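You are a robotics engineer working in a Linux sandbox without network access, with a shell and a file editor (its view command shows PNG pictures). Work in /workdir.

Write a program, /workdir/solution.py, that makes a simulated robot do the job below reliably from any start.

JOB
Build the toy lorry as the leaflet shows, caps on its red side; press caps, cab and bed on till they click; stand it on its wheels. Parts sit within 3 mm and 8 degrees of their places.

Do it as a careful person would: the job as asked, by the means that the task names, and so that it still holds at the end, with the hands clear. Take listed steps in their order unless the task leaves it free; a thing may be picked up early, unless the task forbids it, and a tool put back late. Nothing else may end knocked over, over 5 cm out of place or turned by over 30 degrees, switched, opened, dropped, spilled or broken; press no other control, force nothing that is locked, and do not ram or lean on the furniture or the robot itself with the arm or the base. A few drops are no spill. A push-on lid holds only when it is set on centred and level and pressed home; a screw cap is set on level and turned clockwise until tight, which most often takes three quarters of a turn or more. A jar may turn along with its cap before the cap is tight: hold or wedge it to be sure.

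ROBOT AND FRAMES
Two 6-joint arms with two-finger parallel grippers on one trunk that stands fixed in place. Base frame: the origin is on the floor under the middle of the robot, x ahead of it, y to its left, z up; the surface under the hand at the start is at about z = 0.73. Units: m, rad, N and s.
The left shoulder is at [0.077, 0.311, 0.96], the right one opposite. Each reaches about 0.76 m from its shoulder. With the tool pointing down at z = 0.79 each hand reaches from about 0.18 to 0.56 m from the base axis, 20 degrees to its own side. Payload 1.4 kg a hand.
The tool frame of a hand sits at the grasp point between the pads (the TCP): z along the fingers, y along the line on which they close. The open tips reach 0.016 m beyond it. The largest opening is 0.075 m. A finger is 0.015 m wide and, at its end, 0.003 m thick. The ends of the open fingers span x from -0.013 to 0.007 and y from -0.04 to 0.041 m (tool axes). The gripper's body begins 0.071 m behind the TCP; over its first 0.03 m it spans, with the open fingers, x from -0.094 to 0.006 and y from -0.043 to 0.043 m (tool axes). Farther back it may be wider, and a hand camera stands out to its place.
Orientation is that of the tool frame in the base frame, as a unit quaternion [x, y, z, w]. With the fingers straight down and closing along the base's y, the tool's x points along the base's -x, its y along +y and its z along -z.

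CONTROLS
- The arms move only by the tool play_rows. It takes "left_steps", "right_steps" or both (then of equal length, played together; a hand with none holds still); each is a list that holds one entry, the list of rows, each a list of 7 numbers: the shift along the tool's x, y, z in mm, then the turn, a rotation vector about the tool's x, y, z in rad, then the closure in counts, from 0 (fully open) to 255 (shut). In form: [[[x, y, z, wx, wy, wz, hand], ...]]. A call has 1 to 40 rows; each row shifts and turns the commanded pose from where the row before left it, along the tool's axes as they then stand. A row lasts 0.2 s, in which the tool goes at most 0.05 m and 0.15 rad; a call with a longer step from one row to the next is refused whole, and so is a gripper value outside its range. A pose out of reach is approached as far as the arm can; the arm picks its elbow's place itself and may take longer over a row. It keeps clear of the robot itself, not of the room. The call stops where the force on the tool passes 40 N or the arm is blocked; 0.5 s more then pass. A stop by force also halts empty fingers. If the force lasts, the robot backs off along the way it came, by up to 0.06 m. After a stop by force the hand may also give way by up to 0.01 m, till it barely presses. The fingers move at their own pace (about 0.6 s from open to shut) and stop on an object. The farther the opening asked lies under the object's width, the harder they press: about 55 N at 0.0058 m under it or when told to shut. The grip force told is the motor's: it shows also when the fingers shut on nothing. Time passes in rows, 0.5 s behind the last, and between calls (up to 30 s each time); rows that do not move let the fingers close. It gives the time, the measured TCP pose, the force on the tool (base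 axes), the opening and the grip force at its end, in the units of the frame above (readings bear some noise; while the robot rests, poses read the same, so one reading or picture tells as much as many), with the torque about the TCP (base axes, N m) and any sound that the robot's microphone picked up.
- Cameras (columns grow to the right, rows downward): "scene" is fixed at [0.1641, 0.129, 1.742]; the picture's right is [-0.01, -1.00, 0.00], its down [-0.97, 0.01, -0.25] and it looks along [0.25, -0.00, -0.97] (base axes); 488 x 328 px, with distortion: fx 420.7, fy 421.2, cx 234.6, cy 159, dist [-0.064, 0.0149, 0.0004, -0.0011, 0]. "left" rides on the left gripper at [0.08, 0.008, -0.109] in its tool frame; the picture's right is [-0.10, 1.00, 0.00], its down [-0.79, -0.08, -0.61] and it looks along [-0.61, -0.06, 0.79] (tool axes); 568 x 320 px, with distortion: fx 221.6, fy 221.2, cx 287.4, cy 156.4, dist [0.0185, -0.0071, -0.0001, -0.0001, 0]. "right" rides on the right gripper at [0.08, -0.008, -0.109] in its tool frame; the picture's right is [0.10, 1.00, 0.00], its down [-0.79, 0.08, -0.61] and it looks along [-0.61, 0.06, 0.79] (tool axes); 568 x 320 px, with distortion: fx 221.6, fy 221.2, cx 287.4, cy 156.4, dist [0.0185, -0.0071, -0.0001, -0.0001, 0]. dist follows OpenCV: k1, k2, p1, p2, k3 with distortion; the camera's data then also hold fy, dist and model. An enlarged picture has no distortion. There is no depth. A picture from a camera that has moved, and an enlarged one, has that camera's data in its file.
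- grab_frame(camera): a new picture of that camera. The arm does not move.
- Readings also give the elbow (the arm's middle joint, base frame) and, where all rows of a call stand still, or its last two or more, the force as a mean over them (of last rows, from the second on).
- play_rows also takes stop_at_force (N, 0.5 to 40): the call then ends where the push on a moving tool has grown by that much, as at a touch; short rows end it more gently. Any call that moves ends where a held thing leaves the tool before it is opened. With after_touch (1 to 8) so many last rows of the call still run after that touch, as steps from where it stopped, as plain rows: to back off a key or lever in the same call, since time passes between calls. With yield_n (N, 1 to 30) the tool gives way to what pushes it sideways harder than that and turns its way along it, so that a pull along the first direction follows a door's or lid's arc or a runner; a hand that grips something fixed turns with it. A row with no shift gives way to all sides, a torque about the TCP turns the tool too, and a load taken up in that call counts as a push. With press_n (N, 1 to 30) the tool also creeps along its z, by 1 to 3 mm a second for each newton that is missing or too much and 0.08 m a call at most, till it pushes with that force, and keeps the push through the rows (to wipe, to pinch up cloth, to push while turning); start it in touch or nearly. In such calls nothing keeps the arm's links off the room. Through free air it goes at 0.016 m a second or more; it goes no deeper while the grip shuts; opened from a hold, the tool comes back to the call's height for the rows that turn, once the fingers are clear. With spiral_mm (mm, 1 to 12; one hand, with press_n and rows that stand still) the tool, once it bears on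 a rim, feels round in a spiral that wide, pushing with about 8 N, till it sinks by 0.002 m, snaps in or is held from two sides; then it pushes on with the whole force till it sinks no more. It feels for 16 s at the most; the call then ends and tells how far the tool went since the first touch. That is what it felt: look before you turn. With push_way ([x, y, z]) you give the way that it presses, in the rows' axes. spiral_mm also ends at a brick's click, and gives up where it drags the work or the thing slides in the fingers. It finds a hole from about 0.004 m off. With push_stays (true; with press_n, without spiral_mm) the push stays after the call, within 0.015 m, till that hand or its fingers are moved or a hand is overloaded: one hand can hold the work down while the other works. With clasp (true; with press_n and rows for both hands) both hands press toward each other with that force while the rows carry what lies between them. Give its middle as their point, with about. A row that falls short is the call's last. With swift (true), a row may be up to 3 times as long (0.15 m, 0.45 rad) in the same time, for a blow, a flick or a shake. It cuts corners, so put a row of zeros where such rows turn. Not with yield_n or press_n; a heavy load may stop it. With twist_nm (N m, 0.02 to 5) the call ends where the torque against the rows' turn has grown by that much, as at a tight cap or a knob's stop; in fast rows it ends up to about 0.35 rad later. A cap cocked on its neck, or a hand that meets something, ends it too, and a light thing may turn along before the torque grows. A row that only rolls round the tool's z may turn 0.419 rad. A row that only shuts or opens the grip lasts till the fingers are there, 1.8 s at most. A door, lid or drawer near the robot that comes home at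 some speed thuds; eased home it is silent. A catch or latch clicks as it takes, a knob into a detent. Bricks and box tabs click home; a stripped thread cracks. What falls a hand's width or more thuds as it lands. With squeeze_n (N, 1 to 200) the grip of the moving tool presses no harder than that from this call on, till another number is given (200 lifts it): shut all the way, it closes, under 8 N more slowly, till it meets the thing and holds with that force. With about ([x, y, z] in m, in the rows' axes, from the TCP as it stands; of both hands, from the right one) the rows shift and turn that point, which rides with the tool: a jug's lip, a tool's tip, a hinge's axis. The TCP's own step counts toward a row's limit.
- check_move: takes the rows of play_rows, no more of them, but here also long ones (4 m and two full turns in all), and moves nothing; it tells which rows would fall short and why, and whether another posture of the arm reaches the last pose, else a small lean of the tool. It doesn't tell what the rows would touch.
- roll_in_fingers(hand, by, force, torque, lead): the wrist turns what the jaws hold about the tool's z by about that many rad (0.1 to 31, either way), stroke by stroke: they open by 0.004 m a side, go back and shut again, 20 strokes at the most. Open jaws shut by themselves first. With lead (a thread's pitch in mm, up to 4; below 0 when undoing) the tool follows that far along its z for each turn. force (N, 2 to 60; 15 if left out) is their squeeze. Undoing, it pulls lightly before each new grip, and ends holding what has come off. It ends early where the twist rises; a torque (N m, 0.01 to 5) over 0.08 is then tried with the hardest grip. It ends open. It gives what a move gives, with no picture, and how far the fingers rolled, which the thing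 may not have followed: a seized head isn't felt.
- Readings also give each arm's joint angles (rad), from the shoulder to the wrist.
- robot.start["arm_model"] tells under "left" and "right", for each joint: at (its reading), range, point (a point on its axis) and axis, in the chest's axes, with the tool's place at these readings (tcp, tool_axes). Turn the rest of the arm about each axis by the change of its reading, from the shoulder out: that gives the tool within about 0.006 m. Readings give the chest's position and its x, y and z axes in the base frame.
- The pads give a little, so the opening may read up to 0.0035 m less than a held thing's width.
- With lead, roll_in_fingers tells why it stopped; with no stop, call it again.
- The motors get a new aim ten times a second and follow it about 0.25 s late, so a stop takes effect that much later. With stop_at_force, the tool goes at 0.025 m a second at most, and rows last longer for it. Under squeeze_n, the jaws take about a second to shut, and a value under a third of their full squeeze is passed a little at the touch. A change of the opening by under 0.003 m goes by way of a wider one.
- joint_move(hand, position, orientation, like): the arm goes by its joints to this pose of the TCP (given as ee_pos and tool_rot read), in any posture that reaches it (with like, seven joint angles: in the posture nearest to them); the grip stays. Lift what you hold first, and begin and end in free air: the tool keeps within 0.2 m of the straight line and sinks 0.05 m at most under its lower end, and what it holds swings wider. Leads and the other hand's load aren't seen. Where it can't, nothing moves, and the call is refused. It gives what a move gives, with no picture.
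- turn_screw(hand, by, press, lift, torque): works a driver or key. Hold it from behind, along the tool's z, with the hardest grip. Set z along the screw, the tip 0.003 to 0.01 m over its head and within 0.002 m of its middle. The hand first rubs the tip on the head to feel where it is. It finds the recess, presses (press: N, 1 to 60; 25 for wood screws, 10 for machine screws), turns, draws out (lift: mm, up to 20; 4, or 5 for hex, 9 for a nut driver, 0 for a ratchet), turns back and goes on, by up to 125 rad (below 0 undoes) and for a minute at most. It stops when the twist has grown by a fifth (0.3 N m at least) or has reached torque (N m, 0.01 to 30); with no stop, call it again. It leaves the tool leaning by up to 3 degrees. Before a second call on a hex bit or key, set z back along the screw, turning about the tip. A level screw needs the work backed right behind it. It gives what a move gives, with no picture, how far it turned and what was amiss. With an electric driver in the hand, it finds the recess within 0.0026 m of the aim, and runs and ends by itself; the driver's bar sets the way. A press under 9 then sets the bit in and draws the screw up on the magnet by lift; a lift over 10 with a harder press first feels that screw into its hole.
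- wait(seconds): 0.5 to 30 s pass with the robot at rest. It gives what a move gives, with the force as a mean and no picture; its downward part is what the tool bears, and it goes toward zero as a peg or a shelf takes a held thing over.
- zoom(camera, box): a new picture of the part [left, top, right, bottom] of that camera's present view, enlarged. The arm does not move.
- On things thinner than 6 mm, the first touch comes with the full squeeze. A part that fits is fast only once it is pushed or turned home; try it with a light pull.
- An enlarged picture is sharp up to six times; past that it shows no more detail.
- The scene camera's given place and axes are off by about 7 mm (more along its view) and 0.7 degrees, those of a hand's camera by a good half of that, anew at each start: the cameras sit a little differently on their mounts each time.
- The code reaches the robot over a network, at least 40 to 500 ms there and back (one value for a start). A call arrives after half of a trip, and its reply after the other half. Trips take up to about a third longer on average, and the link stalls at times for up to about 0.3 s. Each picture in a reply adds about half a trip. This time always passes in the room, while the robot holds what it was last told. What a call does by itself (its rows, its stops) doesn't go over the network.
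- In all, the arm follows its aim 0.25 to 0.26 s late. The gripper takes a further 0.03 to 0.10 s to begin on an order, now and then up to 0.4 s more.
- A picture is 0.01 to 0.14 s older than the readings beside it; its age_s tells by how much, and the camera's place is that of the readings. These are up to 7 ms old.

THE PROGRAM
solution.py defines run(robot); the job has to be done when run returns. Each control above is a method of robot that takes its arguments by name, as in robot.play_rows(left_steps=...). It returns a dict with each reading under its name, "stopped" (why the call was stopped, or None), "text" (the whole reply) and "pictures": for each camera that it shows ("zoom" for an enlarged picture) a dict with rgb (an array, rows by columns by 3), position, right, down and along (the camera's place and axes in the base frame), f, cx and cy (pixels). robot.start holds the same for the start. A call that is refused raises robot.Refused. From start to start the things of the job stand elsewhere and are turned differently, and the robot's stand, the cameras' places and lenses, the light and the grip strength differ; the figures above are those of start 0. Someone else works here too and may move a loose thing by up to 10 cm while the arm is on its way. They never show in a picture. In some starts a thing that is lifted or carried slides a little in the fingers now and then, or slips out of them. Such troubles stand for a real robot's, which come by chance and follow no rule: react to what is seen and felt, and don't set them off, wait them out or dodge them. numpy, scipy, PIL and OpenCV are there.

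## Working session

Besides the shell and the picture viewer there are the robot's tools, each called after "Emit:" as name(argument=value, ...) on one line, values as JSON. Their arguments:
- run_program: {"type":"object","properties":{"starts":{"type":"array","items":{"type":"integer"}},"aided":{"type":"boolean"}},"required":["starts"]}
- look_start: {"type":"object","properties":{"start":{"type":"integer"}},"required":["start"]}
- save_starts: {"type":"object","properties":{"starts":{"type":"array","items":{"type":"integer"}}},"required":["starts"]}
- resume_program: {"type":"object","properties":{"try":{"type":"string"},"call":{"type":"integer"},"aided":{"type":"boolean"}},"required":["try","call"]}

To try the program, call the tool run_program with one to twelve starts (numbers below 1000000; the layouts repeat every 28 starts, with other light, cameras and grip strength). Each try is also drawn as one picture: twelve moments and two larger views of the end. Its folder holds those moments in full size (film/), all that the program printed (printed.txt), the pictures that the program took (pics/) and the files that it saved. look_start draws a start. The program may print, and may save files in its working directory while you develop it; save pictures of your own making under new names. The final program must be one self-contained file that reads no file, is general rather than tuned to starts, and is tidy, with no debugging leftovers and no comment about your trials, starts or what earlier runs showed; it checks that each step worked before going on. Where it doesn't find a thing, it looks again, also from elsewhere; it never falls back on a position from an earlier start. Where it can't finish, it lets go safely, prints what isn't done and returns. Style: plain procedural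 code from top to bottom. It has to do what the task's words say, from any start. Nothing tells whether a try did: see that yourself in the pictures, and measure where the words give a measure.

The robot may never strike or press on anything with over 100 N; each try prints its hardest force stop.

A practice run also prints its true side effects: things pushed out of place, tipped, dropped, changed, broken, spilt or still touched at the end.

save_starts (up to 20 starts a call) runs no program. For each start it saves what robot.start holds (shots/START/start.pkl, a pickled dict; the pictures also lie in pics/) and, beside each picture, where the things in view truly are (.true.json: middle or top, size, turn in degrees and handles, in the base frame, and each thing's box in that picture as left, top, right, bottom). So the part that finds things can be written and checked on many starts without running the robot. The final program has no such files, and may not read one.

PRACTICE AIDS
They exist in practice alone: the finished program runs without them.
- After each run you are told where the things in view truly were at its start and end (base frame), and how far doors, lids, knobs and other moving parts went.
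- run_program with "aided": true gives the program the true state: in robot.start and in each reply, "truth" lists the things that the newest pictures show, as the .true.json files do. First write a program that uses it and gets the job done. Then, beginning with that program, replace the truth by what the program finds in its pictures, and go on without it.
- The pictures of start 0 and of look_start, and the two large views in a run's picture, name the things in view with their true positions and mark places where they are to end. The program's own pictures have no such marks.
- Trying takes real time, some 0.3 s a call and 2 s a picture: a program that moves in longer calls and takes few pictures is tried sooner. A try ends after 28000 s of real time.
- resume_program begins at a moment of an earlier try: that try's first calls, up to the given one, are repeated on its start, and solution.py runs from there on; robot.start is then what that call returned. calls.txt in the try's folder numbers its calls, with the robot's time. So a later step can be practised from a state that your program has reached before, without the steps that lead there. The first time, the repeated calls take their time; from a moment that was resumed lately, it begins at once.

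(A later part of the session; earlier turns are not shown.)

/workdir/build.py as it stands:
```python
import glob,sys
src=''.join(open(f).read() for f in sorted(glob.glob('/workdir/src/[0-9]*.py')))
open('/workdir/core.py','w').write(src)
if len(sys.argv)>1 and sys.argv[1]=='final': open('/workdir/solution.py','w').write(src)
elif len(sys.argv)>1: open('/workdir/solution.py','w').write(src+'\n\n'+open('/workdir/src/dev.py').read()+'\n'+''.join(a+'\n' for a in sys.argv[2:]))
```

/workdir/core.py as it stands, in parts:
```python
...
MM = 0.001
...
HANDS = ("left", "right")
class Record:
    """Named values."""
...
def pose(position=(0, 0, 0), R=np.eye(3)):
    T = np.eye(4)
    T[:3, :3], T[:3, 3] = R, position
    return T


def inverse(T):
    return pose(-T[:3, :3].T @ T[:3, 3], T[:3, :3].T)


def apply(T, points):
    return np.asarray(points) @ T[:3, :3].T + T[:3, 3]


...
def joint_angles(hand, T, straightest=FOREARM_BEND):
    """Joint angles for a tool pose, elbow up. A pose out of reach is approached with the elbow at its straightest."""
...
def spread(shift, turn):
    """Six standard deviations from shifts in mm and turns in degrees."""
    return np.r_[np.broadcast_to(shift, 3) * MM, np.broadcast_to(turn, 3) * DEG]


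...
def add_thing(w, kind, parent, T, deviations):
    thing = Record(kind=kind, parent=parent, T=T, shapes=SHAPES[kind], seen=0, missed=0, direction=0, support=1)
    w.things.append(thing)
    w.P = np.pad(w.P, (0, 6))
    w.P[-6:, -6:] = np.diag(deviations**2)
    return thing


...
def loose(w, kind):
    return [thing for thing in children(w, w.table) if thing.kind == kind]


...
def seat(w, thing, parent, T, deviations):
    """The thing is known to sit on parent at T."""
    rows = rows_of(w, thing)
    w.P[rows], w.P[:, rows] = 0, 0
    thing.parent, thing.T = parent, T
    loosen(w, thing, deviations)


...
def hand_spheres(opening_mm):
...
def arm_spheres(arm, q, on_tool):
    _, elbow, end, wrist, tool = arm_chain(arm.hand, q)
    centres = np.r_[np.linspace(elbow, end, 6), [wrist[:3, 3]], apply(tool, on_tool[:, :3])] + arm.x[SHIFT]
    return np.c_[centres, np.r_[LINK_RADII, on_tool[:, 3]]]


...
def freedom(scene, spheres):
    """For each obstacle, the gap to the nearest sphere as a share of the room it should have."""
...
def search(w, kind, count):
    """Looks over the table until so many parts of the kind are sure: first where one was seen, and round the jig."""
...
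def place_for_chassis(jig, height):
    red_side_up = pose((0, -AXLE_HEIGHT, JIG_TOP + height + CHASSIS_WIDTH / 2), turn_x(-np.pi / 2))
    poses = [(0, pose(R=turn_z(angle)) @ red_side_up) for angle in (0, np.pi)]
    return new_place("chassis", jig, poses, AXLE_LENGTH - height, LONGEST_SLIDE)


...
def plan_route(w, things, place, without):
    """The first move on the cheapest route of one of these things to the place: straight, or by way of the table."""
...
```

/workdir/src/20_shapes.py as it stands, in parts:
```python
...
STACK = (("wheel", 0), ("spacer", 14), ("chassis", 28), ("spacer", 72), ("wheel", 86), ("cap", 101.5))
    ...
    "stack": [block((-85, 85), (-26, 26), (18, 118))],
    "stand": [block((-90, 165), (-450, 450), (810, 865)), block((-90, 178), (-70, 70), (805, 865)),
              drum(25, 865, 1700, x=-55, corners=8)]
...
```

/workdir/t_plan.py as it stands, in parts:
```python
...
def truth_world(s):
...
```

View /workdir/start0/pics/000_scene.png

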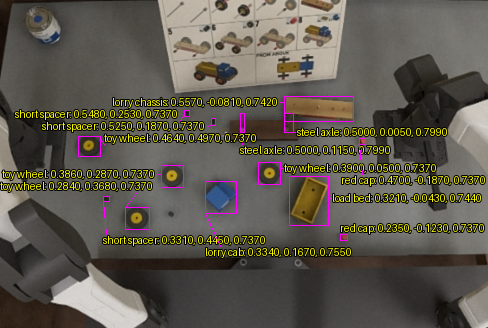

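```bash
cd /workdir && export OMP_NUM_THREADS=1 && cat > v/body.py <<'E'
import sys; sys.path.insert(0,'/workdir')
from core import *
import glob,re,ast
np.set_printoptions(precision=0,suppress=True,linewidth=200)
box=Record(poses=np.array([pose((0.0375,0,0.8375))]),halves=np.array([[(0.1275,0.45,0.0275)]]),corners=np.zeros((1,1)),rooms=np.ones(1))
rows=[]
for f in sorted(glob.glob('/workdir/runs/03*/texts.txt')):
    for m in re.finditer(r'^(\d+) play_rows \{.*?\} (.*?)(?=^\d+ \w+ \{|\Z)',open(f).read(),re.S|re.M):
        t=m[2]
        for h in HANDS:
            g=lambda k:ast.literal_eval(re.search(h+'_'+k+r': (.*)',t)[1])
            p=g('ee_pos')
            if p[0]>0.42 or p[2]>0.93: continue
            T=pose(p,Rotation.from_quat(g('tool_rot')).as_matrix()); q=joint_angles(h,T)
            arm=Record(hand=h,x=np.zeros(27)); S=arm_spheres(arm,q,hand_spheres(round(g('width')/MM)))
            d=np.array([freedom(box,S[k:k+1])[0] for k in range(len(S))]) if freedom(box,S)[0]<0.03 or 'would meet' in t else None
            if d is None: continue
            k=d.argmin(); bl=bool(re.search(h+' hand out.*would meet',t))
            rows.append((d[k],bl,f.split('/')[-2],m[1],h,k,S[k]/MM,apply(inverse(T),S[k,:3])/MM,np.array(p)/MM))
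seen=set()
for r in sorted(rows,key=lambda r:r[0]):
    key=(r[2],r[1],round(r[0]/0.004),r[5])
    if key in seen or (r[0]>0.02 and not r[1]): continue
    seen.add(key); print('%.1f'%(r[0]/MM),'BLOCK' if r[1] else 'ok',*r[2:])
E
python3 v/body.py
```

```text
-4.9 BLOCK 031_start24 420 left 5 [200. -15. 892.  49.] [  23.    3. -197.] [397. -41. 890.]
-4.7 ok 038_start20 595 right 154 [ 175. -104.  812.   15.] [  89.    8. -121.] [287. -21. 756.]
-2.8 ok 035_start24 677 left 5 [211. -18. 862.  49.] [  21.   12. -199.] [409. -43. 841.]
-1.7 ok 038_start20 596 right 154 [ 178. -104.  812.   15.] [  89.    8. -121.] [291. -20. 757.]
-1.3 ok 031_start24 517 left 5 [209. -10. 883.  49.] [  22.    4. -199.] [408. -35. 881.]
-0.9 ok 038_start23 314 right 150 [179. 149. 840.  15.] [ -6.  32. -84.] [212. 202. 774.]
0.2 ok 031_start21 466 left 5 [211. -67. 881.  49.] [  24.   -2. -195.] [406. -91. 883.]
0.5 ok 039_start74 143 left 6 [ 213. -137.  880.   50.] [ -44.    0. -166.] [337. -79. 775.]
0.8 ok 039_start51 238 right 153 [180.  16. 806.  15.] [  89.   -8. -121.] [330.  21. 800.]
2.1 ok 038_start23 311 right 150 [181. 147. 872.  15.] [ -6.  32. -84.] [214. 200. 807.]
2.2 BLOCK 038_start41 302 left 55 [171.  36. 808.   4.] [  3.  39. -12.] [197.   6. 797.]
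2.7 ok 038_start24 433 left 5 [217. -38. 843.  49.] [  27.    4. -186.] [405. -35. 840.]
2.8 ok 031_start21 469 left 5 [217. -69. 845.  49.] [  24.   -2. -195.] [412. -93. 845.]
2.9 ok 038_start41 299 left 55 [172.  34. 809.   4.] [  3.  39. -12.] [198.   5. 798.]
3.0 ok 039_start51 240 right 154 [181.  31. 803.  15.] [  89.    8. -121.] [331.  20. 795.]
3.5 ok 038_start20 262 right 154 [ 183. -159.  857.   15.] [  89.    8. -121.] [293. -71. 805.]
3.6 ok 038_start24 435 left 4 [211. -17. 849.  42.] [  42.   52. -192.] [407. -30. 800.]
3.9 ok 035_start24 679 left 4 [211.  -0. 871.  42.] [  34.   59. -211.] [418. -40. 801.]
4.0 BLOCK 039_start41 316 left 73 [176. -35. 810.   7.] [  0. -42. -27.] [197.  -1. 782.]
4.5 ok 039_start41 318 left 85 [178. -39. 814.   8.] [ -1. -43. -36.] [197.  -1. 778.]
4.8 ok 031_start24 427 left 5 [218. -14. 873.  49.] [  22.    3. -200.] [418. -38. 874.]
4.9 BLOCK 035_start29 169 left 16 [171. 362. 808.   2.] [ 5. 14. 10.] [187. 354. 810.]
5.2 BLOCK 035_start29 177 left 22 [172. 361. 809.   2.] [ 5. 14.  5.] [185. 353. 806.]
5.2 ok 035_start29 178 left 22 [172. 361. 809.   2.] [ 5. 14.  5.] [185. 353. 806.]
5.7 ok 039_start41 330 left 103 [181.  53. 810.  10.] [ -3.  45. -46.] [198.   5. 770.]
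5.8 ok 038_start24 45 left 109 [183. -12. 821.  12.] [ -5. -47. -58.] [234. -24. 768.]
5.9 BLOCK 039_start41 305 left 37 [174. -30. 808.   3.] [  4. -38.  -6.] [202.  -4. 799.]
6.0 ok 031_start21 346 left 109 [183. 172. 854.  12.] [ -5. -47. -58.] [217. 207. 798.]
6.2 ok 038_start20 267 right 154 [ 186. -163.  815.   15.] [  89.    8. -121.] [291. -69. 761.]
6.4 ok 035_start24 50 left 109 [183. -13. 819.  12.] [ -5. -47. -58.] [235. -25. 766.]
6.6 ok 039_start51 241 right 154 [184.  31. 800.  15.] [  89.    8. -121.] [334.  20. 794.]
6.7 ok 031_start24 50 left 109 [183. -10. 804.  12.] [ -5. -47. -58.] [233. -23. 751.]
6.9 ok 035_start29 179 left 22 [173. 361. 806.   2.] [ 5. 14.  5.] [186. 353. 804.]
6.9 ok 038_start24 52 left 109 [184. -10. 807.  12.] [ -5. -47. -58.] [234. -21. 753.]
6.9 ok 038_start24 234 left 5 [214. -51. 892.  49.] [  27.    4. -185.] [401. -49. 890.]
7.0 ok 035_start41 203 left 5 [214. -60. 893.  49.] [  22.   -1. -199.] [411. -93. 891.]
7.1 ok 039_start41 332 left 115 [184.  59. 811.  12.] [ -5.  47. -58.] [198.   4. 762.]
7.2 ok 035_start24 231 left 5 [219. -48. 882.  49.] [  27.    5. -186.] [407. -46. 877.]
7.6 ok 031_start23 173 left 153 [188. 315. 841.  15.] [  89.   -8. -121.] [224. 200. 751.]
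7.7 ok 039_start74 63 left 154 [188.  32. 836.  15.] [  89.    8. -121.] [333.  56. 805.]
7.8 ok 031_start21 232 left 5 [209. -70. 901.  49.] [  24.   -3. -194.] [403. -95. 904.]
8.1 ok 038_start41 306 left 115 [185.  59. 811.  12.] [ -5.  47. -58.] [199.   5. 761.]
8.1 ok 038_start41 304 left 103 [184.  53. 812.  10.] [ -3.  45. -46.] [201.   4. 773.]
8.1 ok 038_start46 61 left 154 [188.  33. 836.  15.] [  89.    8. -121.] [334.  58. 807.]
8.6 ok 038_start41 406 left 3 [205. -33. 886.  37.] [  81.   85. -203.] [416. -87. 800.]
8.7 ok 039_start41 420 left 4 [213. -57. 881.  42.] [  55.   41. -194.] [413. -87. 842.]
8.8 ok 031_start21 306 right 43 [177.  20. 808.   3.] [ 4. 38. -6.] [203.  -8. 801.]
8.9 ok 035_start29 180 left 31 [176. 360. 805.   3.] [ 4. 15.  0.] [186. 351. 798.]
8.9 ok 031_start21 309 right 91 [182.  31. 805.   8.] [ -1.  43. -36.] [198. -12. 772.]
9.0 ok 038_start41 401 left 5 [222. -82. 878.  49.] [  27.    0. -186.] [410. -86. 878.]
9.0 ok 035_start29 183 left 43 [177. 359. 807.   3.] [ 4. 15. -6.] [184. 350. 795.]
9.5 ok 038_start41 404 left 4 [213. -56. 884.  42.] [  56.   41. -195.] [413. -86. 844.]
9.7 ok 039_start41 321 left 97 [185. -54. 812.  10.] [ -3. -45. -46.] [202. -12. 766.]
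9.8 ok 039_start41 320 left 85 [183. -50. 810.   8.] [ -1. -43. -36.] [203. -13. 773.]
9.8 ok 031_start24 540 left 5 [221. -32. 882.  49.] [  27.    4. -186.] [409. -25. 888.]
9.8 ok 031_start21 355 left 153 [182. 263. 883.  15.] [  89.   -8. -121.] [217. 207. 748.]
10.0 ok 039_start41 417 left 5 [221. -84. 883.  49.] [  27.    0. -186.] [409. -87. 882.]
10.0 ok 035_start24 57 left 153 [190. 107. 838.  15.] [  89.   -8. -121.] [236. -25. 781.]
10.4 ok 031_start24 586 left 5 [221. -29. 883.  49.] [  27.    4. -187.] [410. -24. 890.]
10.5 ok 031_start21 311 right 103 [185.  37. 803.  10.] [ -3.  45. -46.] [198. -10. 761.]
10.5 ok 031_start21 313 right 115 [187.  42. 808.  12.] [ -5.  47. -58.] [197. -11. 756.]
10.6 ok 038_start46 56 left 154 [187.  33. 797.  15.] [  89.    8. -121.] [333.  57. 768.]
10.8 ok 038_start24 55 left 153 [191. 107. 810.  15.] [  89.   -8. -121.] [237. -25. 754.]
11.4 ok 038_start41 311 left 22 [178.  17. 806.   2.] [ 5. 28.  5.] [202.   2. 810.]
11.5 ok 031_start21 239 right 154 [191. -82. 849.  15.] [  89.    8. -121.] [260.  19. 761.]
11.5 ok 039_start41 337 left 79 [183.  34. 809.   7.] [  0.  32. -27.] [198.   3. 785.]
11.7 ok 031_start25 465 right 154 [ 185. -166.  883.   15.] [  89.    8. -121.] [ 272. -155.  761.]
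12.4 ok 039_start74 56 left 154 [188.  33. 795.  15.] [  89.    8. -121.] [333.  57. 764.]
12.5 ok 039_start51 579 right 154 [ 192. -187.  810.   15.] [  89.    8. -121.] [ 319. -127.  755.]
13.4 ok 038_start20 584 right 6 [228.  83. 874.  50.] [ -44.    0. -166.] [284. -18. 747.]
13.5 ok 038_start24 272 left 103 [ 189. -139.  809.   10.] [ -3.  25. -46.] [ 193. -170.  768.]
13.6 ok 038_start23 129 right 154 [ 194. -190.  808.   15.] [  89.    8. -121.] [ 321. -130.  754.]
13.6 ok 039_start74 130 left 153 [194. -24. 855.  15.] [  89.   -8. -121.] [344. -19. 850.]
13.7 ok 031_start24 53 left 153 [194. 107. 810.  15.] [  89.   -8. -121.] [236. -26. 753.]
13.8 ok 038_start24 341 left 109 [191. 319. 822.  12.] [ -5. -47. -58.] [240. 318. 766.]
14.0 ok 031_start24 501 left 5 [228. -39. 854.  49.] [  27.    6. -188.] [418. -35. 849.]
14.3 ok 039_start74 128 left 153 [194. -24. 860.  15.] [  89.   -8. -121.] [345. -19. 856.]
14.5 ok 038_start20 583 right 6 [229.  83. 874.  50.] [ -44.    0. -166.] [284. -18. 746.]
14.6 ok 039_start51 584 right 154 [ 195. -188.  809.   15.] [  89.    8. -121.] [ 322. -129.  756.]
14.8 ok 038_start24 269 left 31 [ 182. -160.  806.    3.] [ 4. 17.  0.] [ 197. -169.  804.]
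14.8 ok 038_start20 573 right 154 [ 164. -102.  895.   15.] [  89.    8. -121.] [ 184. -114.  746.]
14.8 ok 031_start22 74 right 154 [ 195. -206.  847.   15.] [  89.    8. -121.] [ 306. -150.  762.]
14.9 ok 031_start27 361 left 153 [195.  83. 839.  15.] [  89.   -8. -121.] [237. -39. 761.]
15.0 ok 038_start24 338 left 109 [192. 323. 858.  12.] [ -5. -47. -58.] [241. 322. 801.]
15.1 ok 031_start21 356 left 109 [192. 178. 835.  12.] [ -5. -38. -58.] [218. 208. 778.]
15.1 ok 038_start41 310 left 115 [192.  52. 805.  12.] [ -5.  38. -58.] [199.   5. 755.]
15.2 ok 038_start23 122 right 154 [ 195. -188.  856.   15.] [  89.    8. -121.] [ 322. -128.  802.]
15.2 ok 031_start21 317 right 79 [187.  21. 811.   7.] [  0.  32. -27.] [200.  -9. 785.]
15.3 ok 031_start25 461 right 154 [ 185. -165.  887.   15.] [  89.    8. -121.] [ 272. -154.  765.]
15.3 ok 031_start24 54 left 153 [195. 106. 839.  15.] [  89.   -8. -121.] [238. -26. 783.]
15.4 ok 031_start23 168 left 153 [187. 316. 886.  15.] [  89.   -8. -121.] [226. 203. 794.]
15.4 ok 039_start41 336 left 115 [192.  51. 806.  12.] [ -5.  37. -58.] [199.   3. 756.]
15.5 ok 038_start20 708 right 153 [ 149. -117.  896.   15.] [  89.   -8. -121.] [ 262. -114.  796.]
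16.3 ok 038_start46 59 left 154 [187.  33. 788.  15.] [  89.    8. -121.] [333.  57. 759.]
16.3 ok 035_start29 201 left 49 [183. 339. 800.   4.] [  3.  -9. -12.] [184. 343. 785.]
16.8 ok 031_start24 325 left 115 [194. 315. 817.  12.] [ -5.  46. -58.] [244. 318. 762.]
17.0 ok 038_start24 277 left 150 [ 197. -120.  829.   15.] [ -6.  32. -84.] [ 196. -168.  753.]
17.0 ok 038_start24 274 left 115 [ 194. -134.  810.   12.] [ -5.  27. -58.] [ 196. -171.  758.]
17.1 ok 038_start20 564 right 25 [ 182. -134.  801.    3.] [  4. -18.   0.] [ 188. -117.  798.]
17.1 ok 035_start29 198 left 153 [179. 403. 894.  15.] [  89.   -8. -121.] [183. 344. 755.]
17.4 ok 039_start74 59 left 154 [188.  33. 787.  15.] [  89.    8. -121.] [333.  56. 756.]
17.5 ok 035_start29 194 left 73 [187. 331. 800.   7.] [  0. -19. -27.] [183. 343. 769.]
17.9 ok 039_start74 138 left 6 [ 212. -136.  914.   50.] [ -44.    0. -166.] [336. -77. 809.]
17.9 ok 035_start24 576 left 115 [195. 313. 808.  12.] [ -5.  47. -58.] [245. 317. 753.]
18.0 ok 035_start24 505 right 31 [ 186. -164.  807.    3.] [ 4. 17. -0.] [ 201. -172.  804.]
18.1 ok 035_start24 571 left 115 [195. 312. 852.  12.] [ -5.  47. -58.] [246. 315. 798.]
18.1 ok 039_start41 326 left 10 [183.  16. 873.   1.] [ 6. 36. 15.] [215.  -3. 887.]
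18.2 ok 038_start24 281 left 150 [ 198. -120.  860.   15.] [ -6.  32. -84.] [ 197. -168.  784.]
18.3 ok 031_start24 268 left 154 [ 158. -184.  898.   15.] [  89.    8. -121.] [ 196. -172.  753.]
18.4 ok 031_start24 327 left 115 [195. 315. 808.  12.] [ -5.  46. -58.] [246. 318. 753.]
18.4 ok 031_start27 356 left 153 [193.  84. 882.  15.] [  89.   -8. -121.] [237. -36. 803.]
18.5 ok 038_start24 347 left 153 [199. 438. 831.  15.] [  89.   -8. -121.] [243. 320. 749.]
18.8 ok 035_start29 432 left 154 [199. 315. 848.  15.] [  89.    8. -121.] [319. 339. 761.]
18.9 ok 031_start21 316 right 115 [196.  36. 807.  12.] [ -5.  37. -58.] [200.  -9. 755.]
18.9 ok 035_start29 196 left 85 [190. 330. 799.   8.] [ -1. -20. -36.] [182. 344. 761.]
19.0 ok 035_start24 653 right 154 [ 199. -318.  861.   15.] [  89.    8. -121.] [ 319. -318.  771.]
19.0 ok 031_start24 261 left 43 [ 187. -153.  805.    3.] [ 4. 18. -6.] [ 197. -167.  798.]
19.3 ok 039_start41 251 left 154 [199. 288. 837.  15.] [  89.    8. -121.] [314. 338. 754.]
19.4 ok 031_start21 236 right 154 [192. -79. 886.  15.] [  89.    8. -121.] [261.  22. 798.]
19.5 ok 035_start29 190 left 7 [185. 356. 871.   1.] [  6. -13.  15.] [203. 364. 878.]
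19.6 ok 038_start41 234 left 154 [200. 288. 832.  15.] [  89.    8. -121.] [315. 337. 748.]
```

```bash
cd /workdir && export OMP_NUM_THREADS=1 && sed -i 's/block((-90, 178), (-70, 70), (805, 865))/block((-90, 174), (-70, 70), (805, 813))/' src/20_shapes.py && python3 build.py dev && cat > v/cha.py <<'E'
import sys; sys.path.insert(0,'/workdir')
from t_plan import *
for s in [int(a) for a in sys.argv[1:]]:
  for dx in (0,-4,-8):
    w=truth_world(s); w.jig.T[0,3]+=dx*MM
    for k,(kind,h) in enumerate(STACK[:2]):
        for a in w.axles:
            t=loose(w,kind)[0] if loose(w,kind) else add_thing(w,kind,w.table,pose(),spread(0,0)); seat(w,t,a,pose((0,0,h*MM)),spread(0,0))
    ch=loose(w,'chassis')[0]; P=place_for_chassis(w.jig,28*MM)
    t0=time.time(); m2=plan_route(w,[ch],P,[])
    g=m2.grip
    print(s,'dx',dx,'route %.0f (%s)'%(m2.cost,m2.place.parent.kind),m2.arm and m2.arm.hand,g and (g.T[:3,3]/MM).round(),g and g.T[:3,2].round(2),'%.0fs'%(time.time()-t0),flush=True)
E
(timeout 550 python3 v/cha.py 1 21 > v/p1.txt 2>&1 & timeout 550 python3 v/cha.py 13 24 > v/p2.txt 2>&1; wait); cat v/p1.txt v/p2.txt
```

```text
1 dx 0 route 23 (jig) right [ 3.  0. 21.] [-0.17  0.   -0.98] 1s
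1 dx -4 route 27 (jig) right [ 3.  0. 21.] [-0.17  0.   -0.98] 22s
1 dx -8 route 39 (jig) right [-12.   0.  21.] [-0.17  0.   -0.98] 21s
21 dx 0 route 36 (table) right [-2.  0. 21.] [ 0.34  0.   -0.94] 18s
21 dx -4 route 39 (table) right [-2.  0. 21.] [ 0.34  0.   -0.94] 17s
21 dx -8 route 49 (table) right [-2.  0. 21.] [ 0.34  0.   -0.94] 17s
13 dx 0 route 24 (jig) left [-3.  0. 21.] [ 0.17 -0.   -0.98] 1s
13 dx -4 route 27 (jig) left [-3.  0. 21.] [ 0.17 -0.   -0.98] 21s
13 dx -8 route 37 (jig) left [-3.  0. 21.] [ 0.17 -0.   -0.98] 20s
24 dx 0 route 37 (table) right [ 0. -0. 21.] [-0.17  0.   -0.98] 18s
24 dx -4 route 43 (table) right [ 0. -0. 21.] [-0.17  0.   -0.98] 18s
24 dx -8 route 71 (table) right [ 0. -0. 21.] [-0.17  0.   -0.98] 17s
```

```bash
cd /workdir && export OMP_NUM_THREADS=1; (timeout 570 python3 t_plan.py 13 21 23 > v/p1.txt 2>&1 & timeout 570 python3 t_plan.py 1 24 > v/p2.txt 2>&1; wait); cat v/p1.txt v/p2.txt
```

```text
13 whe:R3/l20 whe:R3/l20 spa:R3/l20 spa:R2/l20 cha:L24/l10 spa:L2/l20 spa:L4/l30 whe:L1/l20 whe:R11/l20 cap:R1/l20 cap:R1/l20 cha>T(0.32,0.05):L28w/l87 cab:R2/l20 bed:R1/l20 44s
21 whe:R3/l20 whe:R3/l20 spa:R2/l20 spa:R2/l30 cha>T(0.35,0.08):R36/l20 cha:L24/l10 spa:L1/l20 spa:R3/l30 whe:R8/l20 whe:R14/l30 cap:R1/l20 cap:R1/l20 bed>T(0.32,0.00):R34/l10 cha>T(0.28,0.17):L31w/l87 cab:R2/l10 bed:L2/l10 171s
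23 spa>T(0.38,0.00):L21w/l22 whe:L3/l20 whe:L3/l20 spa:L2/l20 spa:R3/l30 cha:R18/l10 spa:L2/l20 spa:L2/l20 whe:L1/l20 whe:L2/l20 cap:L2/l20 cap:L2/l20 cha>T(0.34,0.00):R21/l90 cab:R1/l20 bed:R1/l10 72s
1 spa>T(0.38,-0.02):L34w/l28 spa>T(0.32,0.03):L27w/l32 whe:L5/l40 whe:L3/l20 spa:L2/l20 spa:L2/l20 cha:R24/l10 spa:L2/l20 spa:L1/l20 whe:L1/l20 whe:L1/l20 cap:L1/l20 cap:R2/l20 cha>T(0.32,-0.03):R28w/l87 cab:R2/l10 bed:R4/l10 106s
24 whe:R3/l20 whe:R3/l20 spa:R2/l30 spa:L3/l30 cha>T(0.32,0.05):L36/l20 cha:L25/l10 spa:L1/l20 spa:R8/l20 whe:L2/l20 whe:L3/l30 cap:R2/l20 cap:R1/l20 cha>T(0.29,0.00):L37w/l83 cab:R2/l10 bed:R3/l20 88s
```

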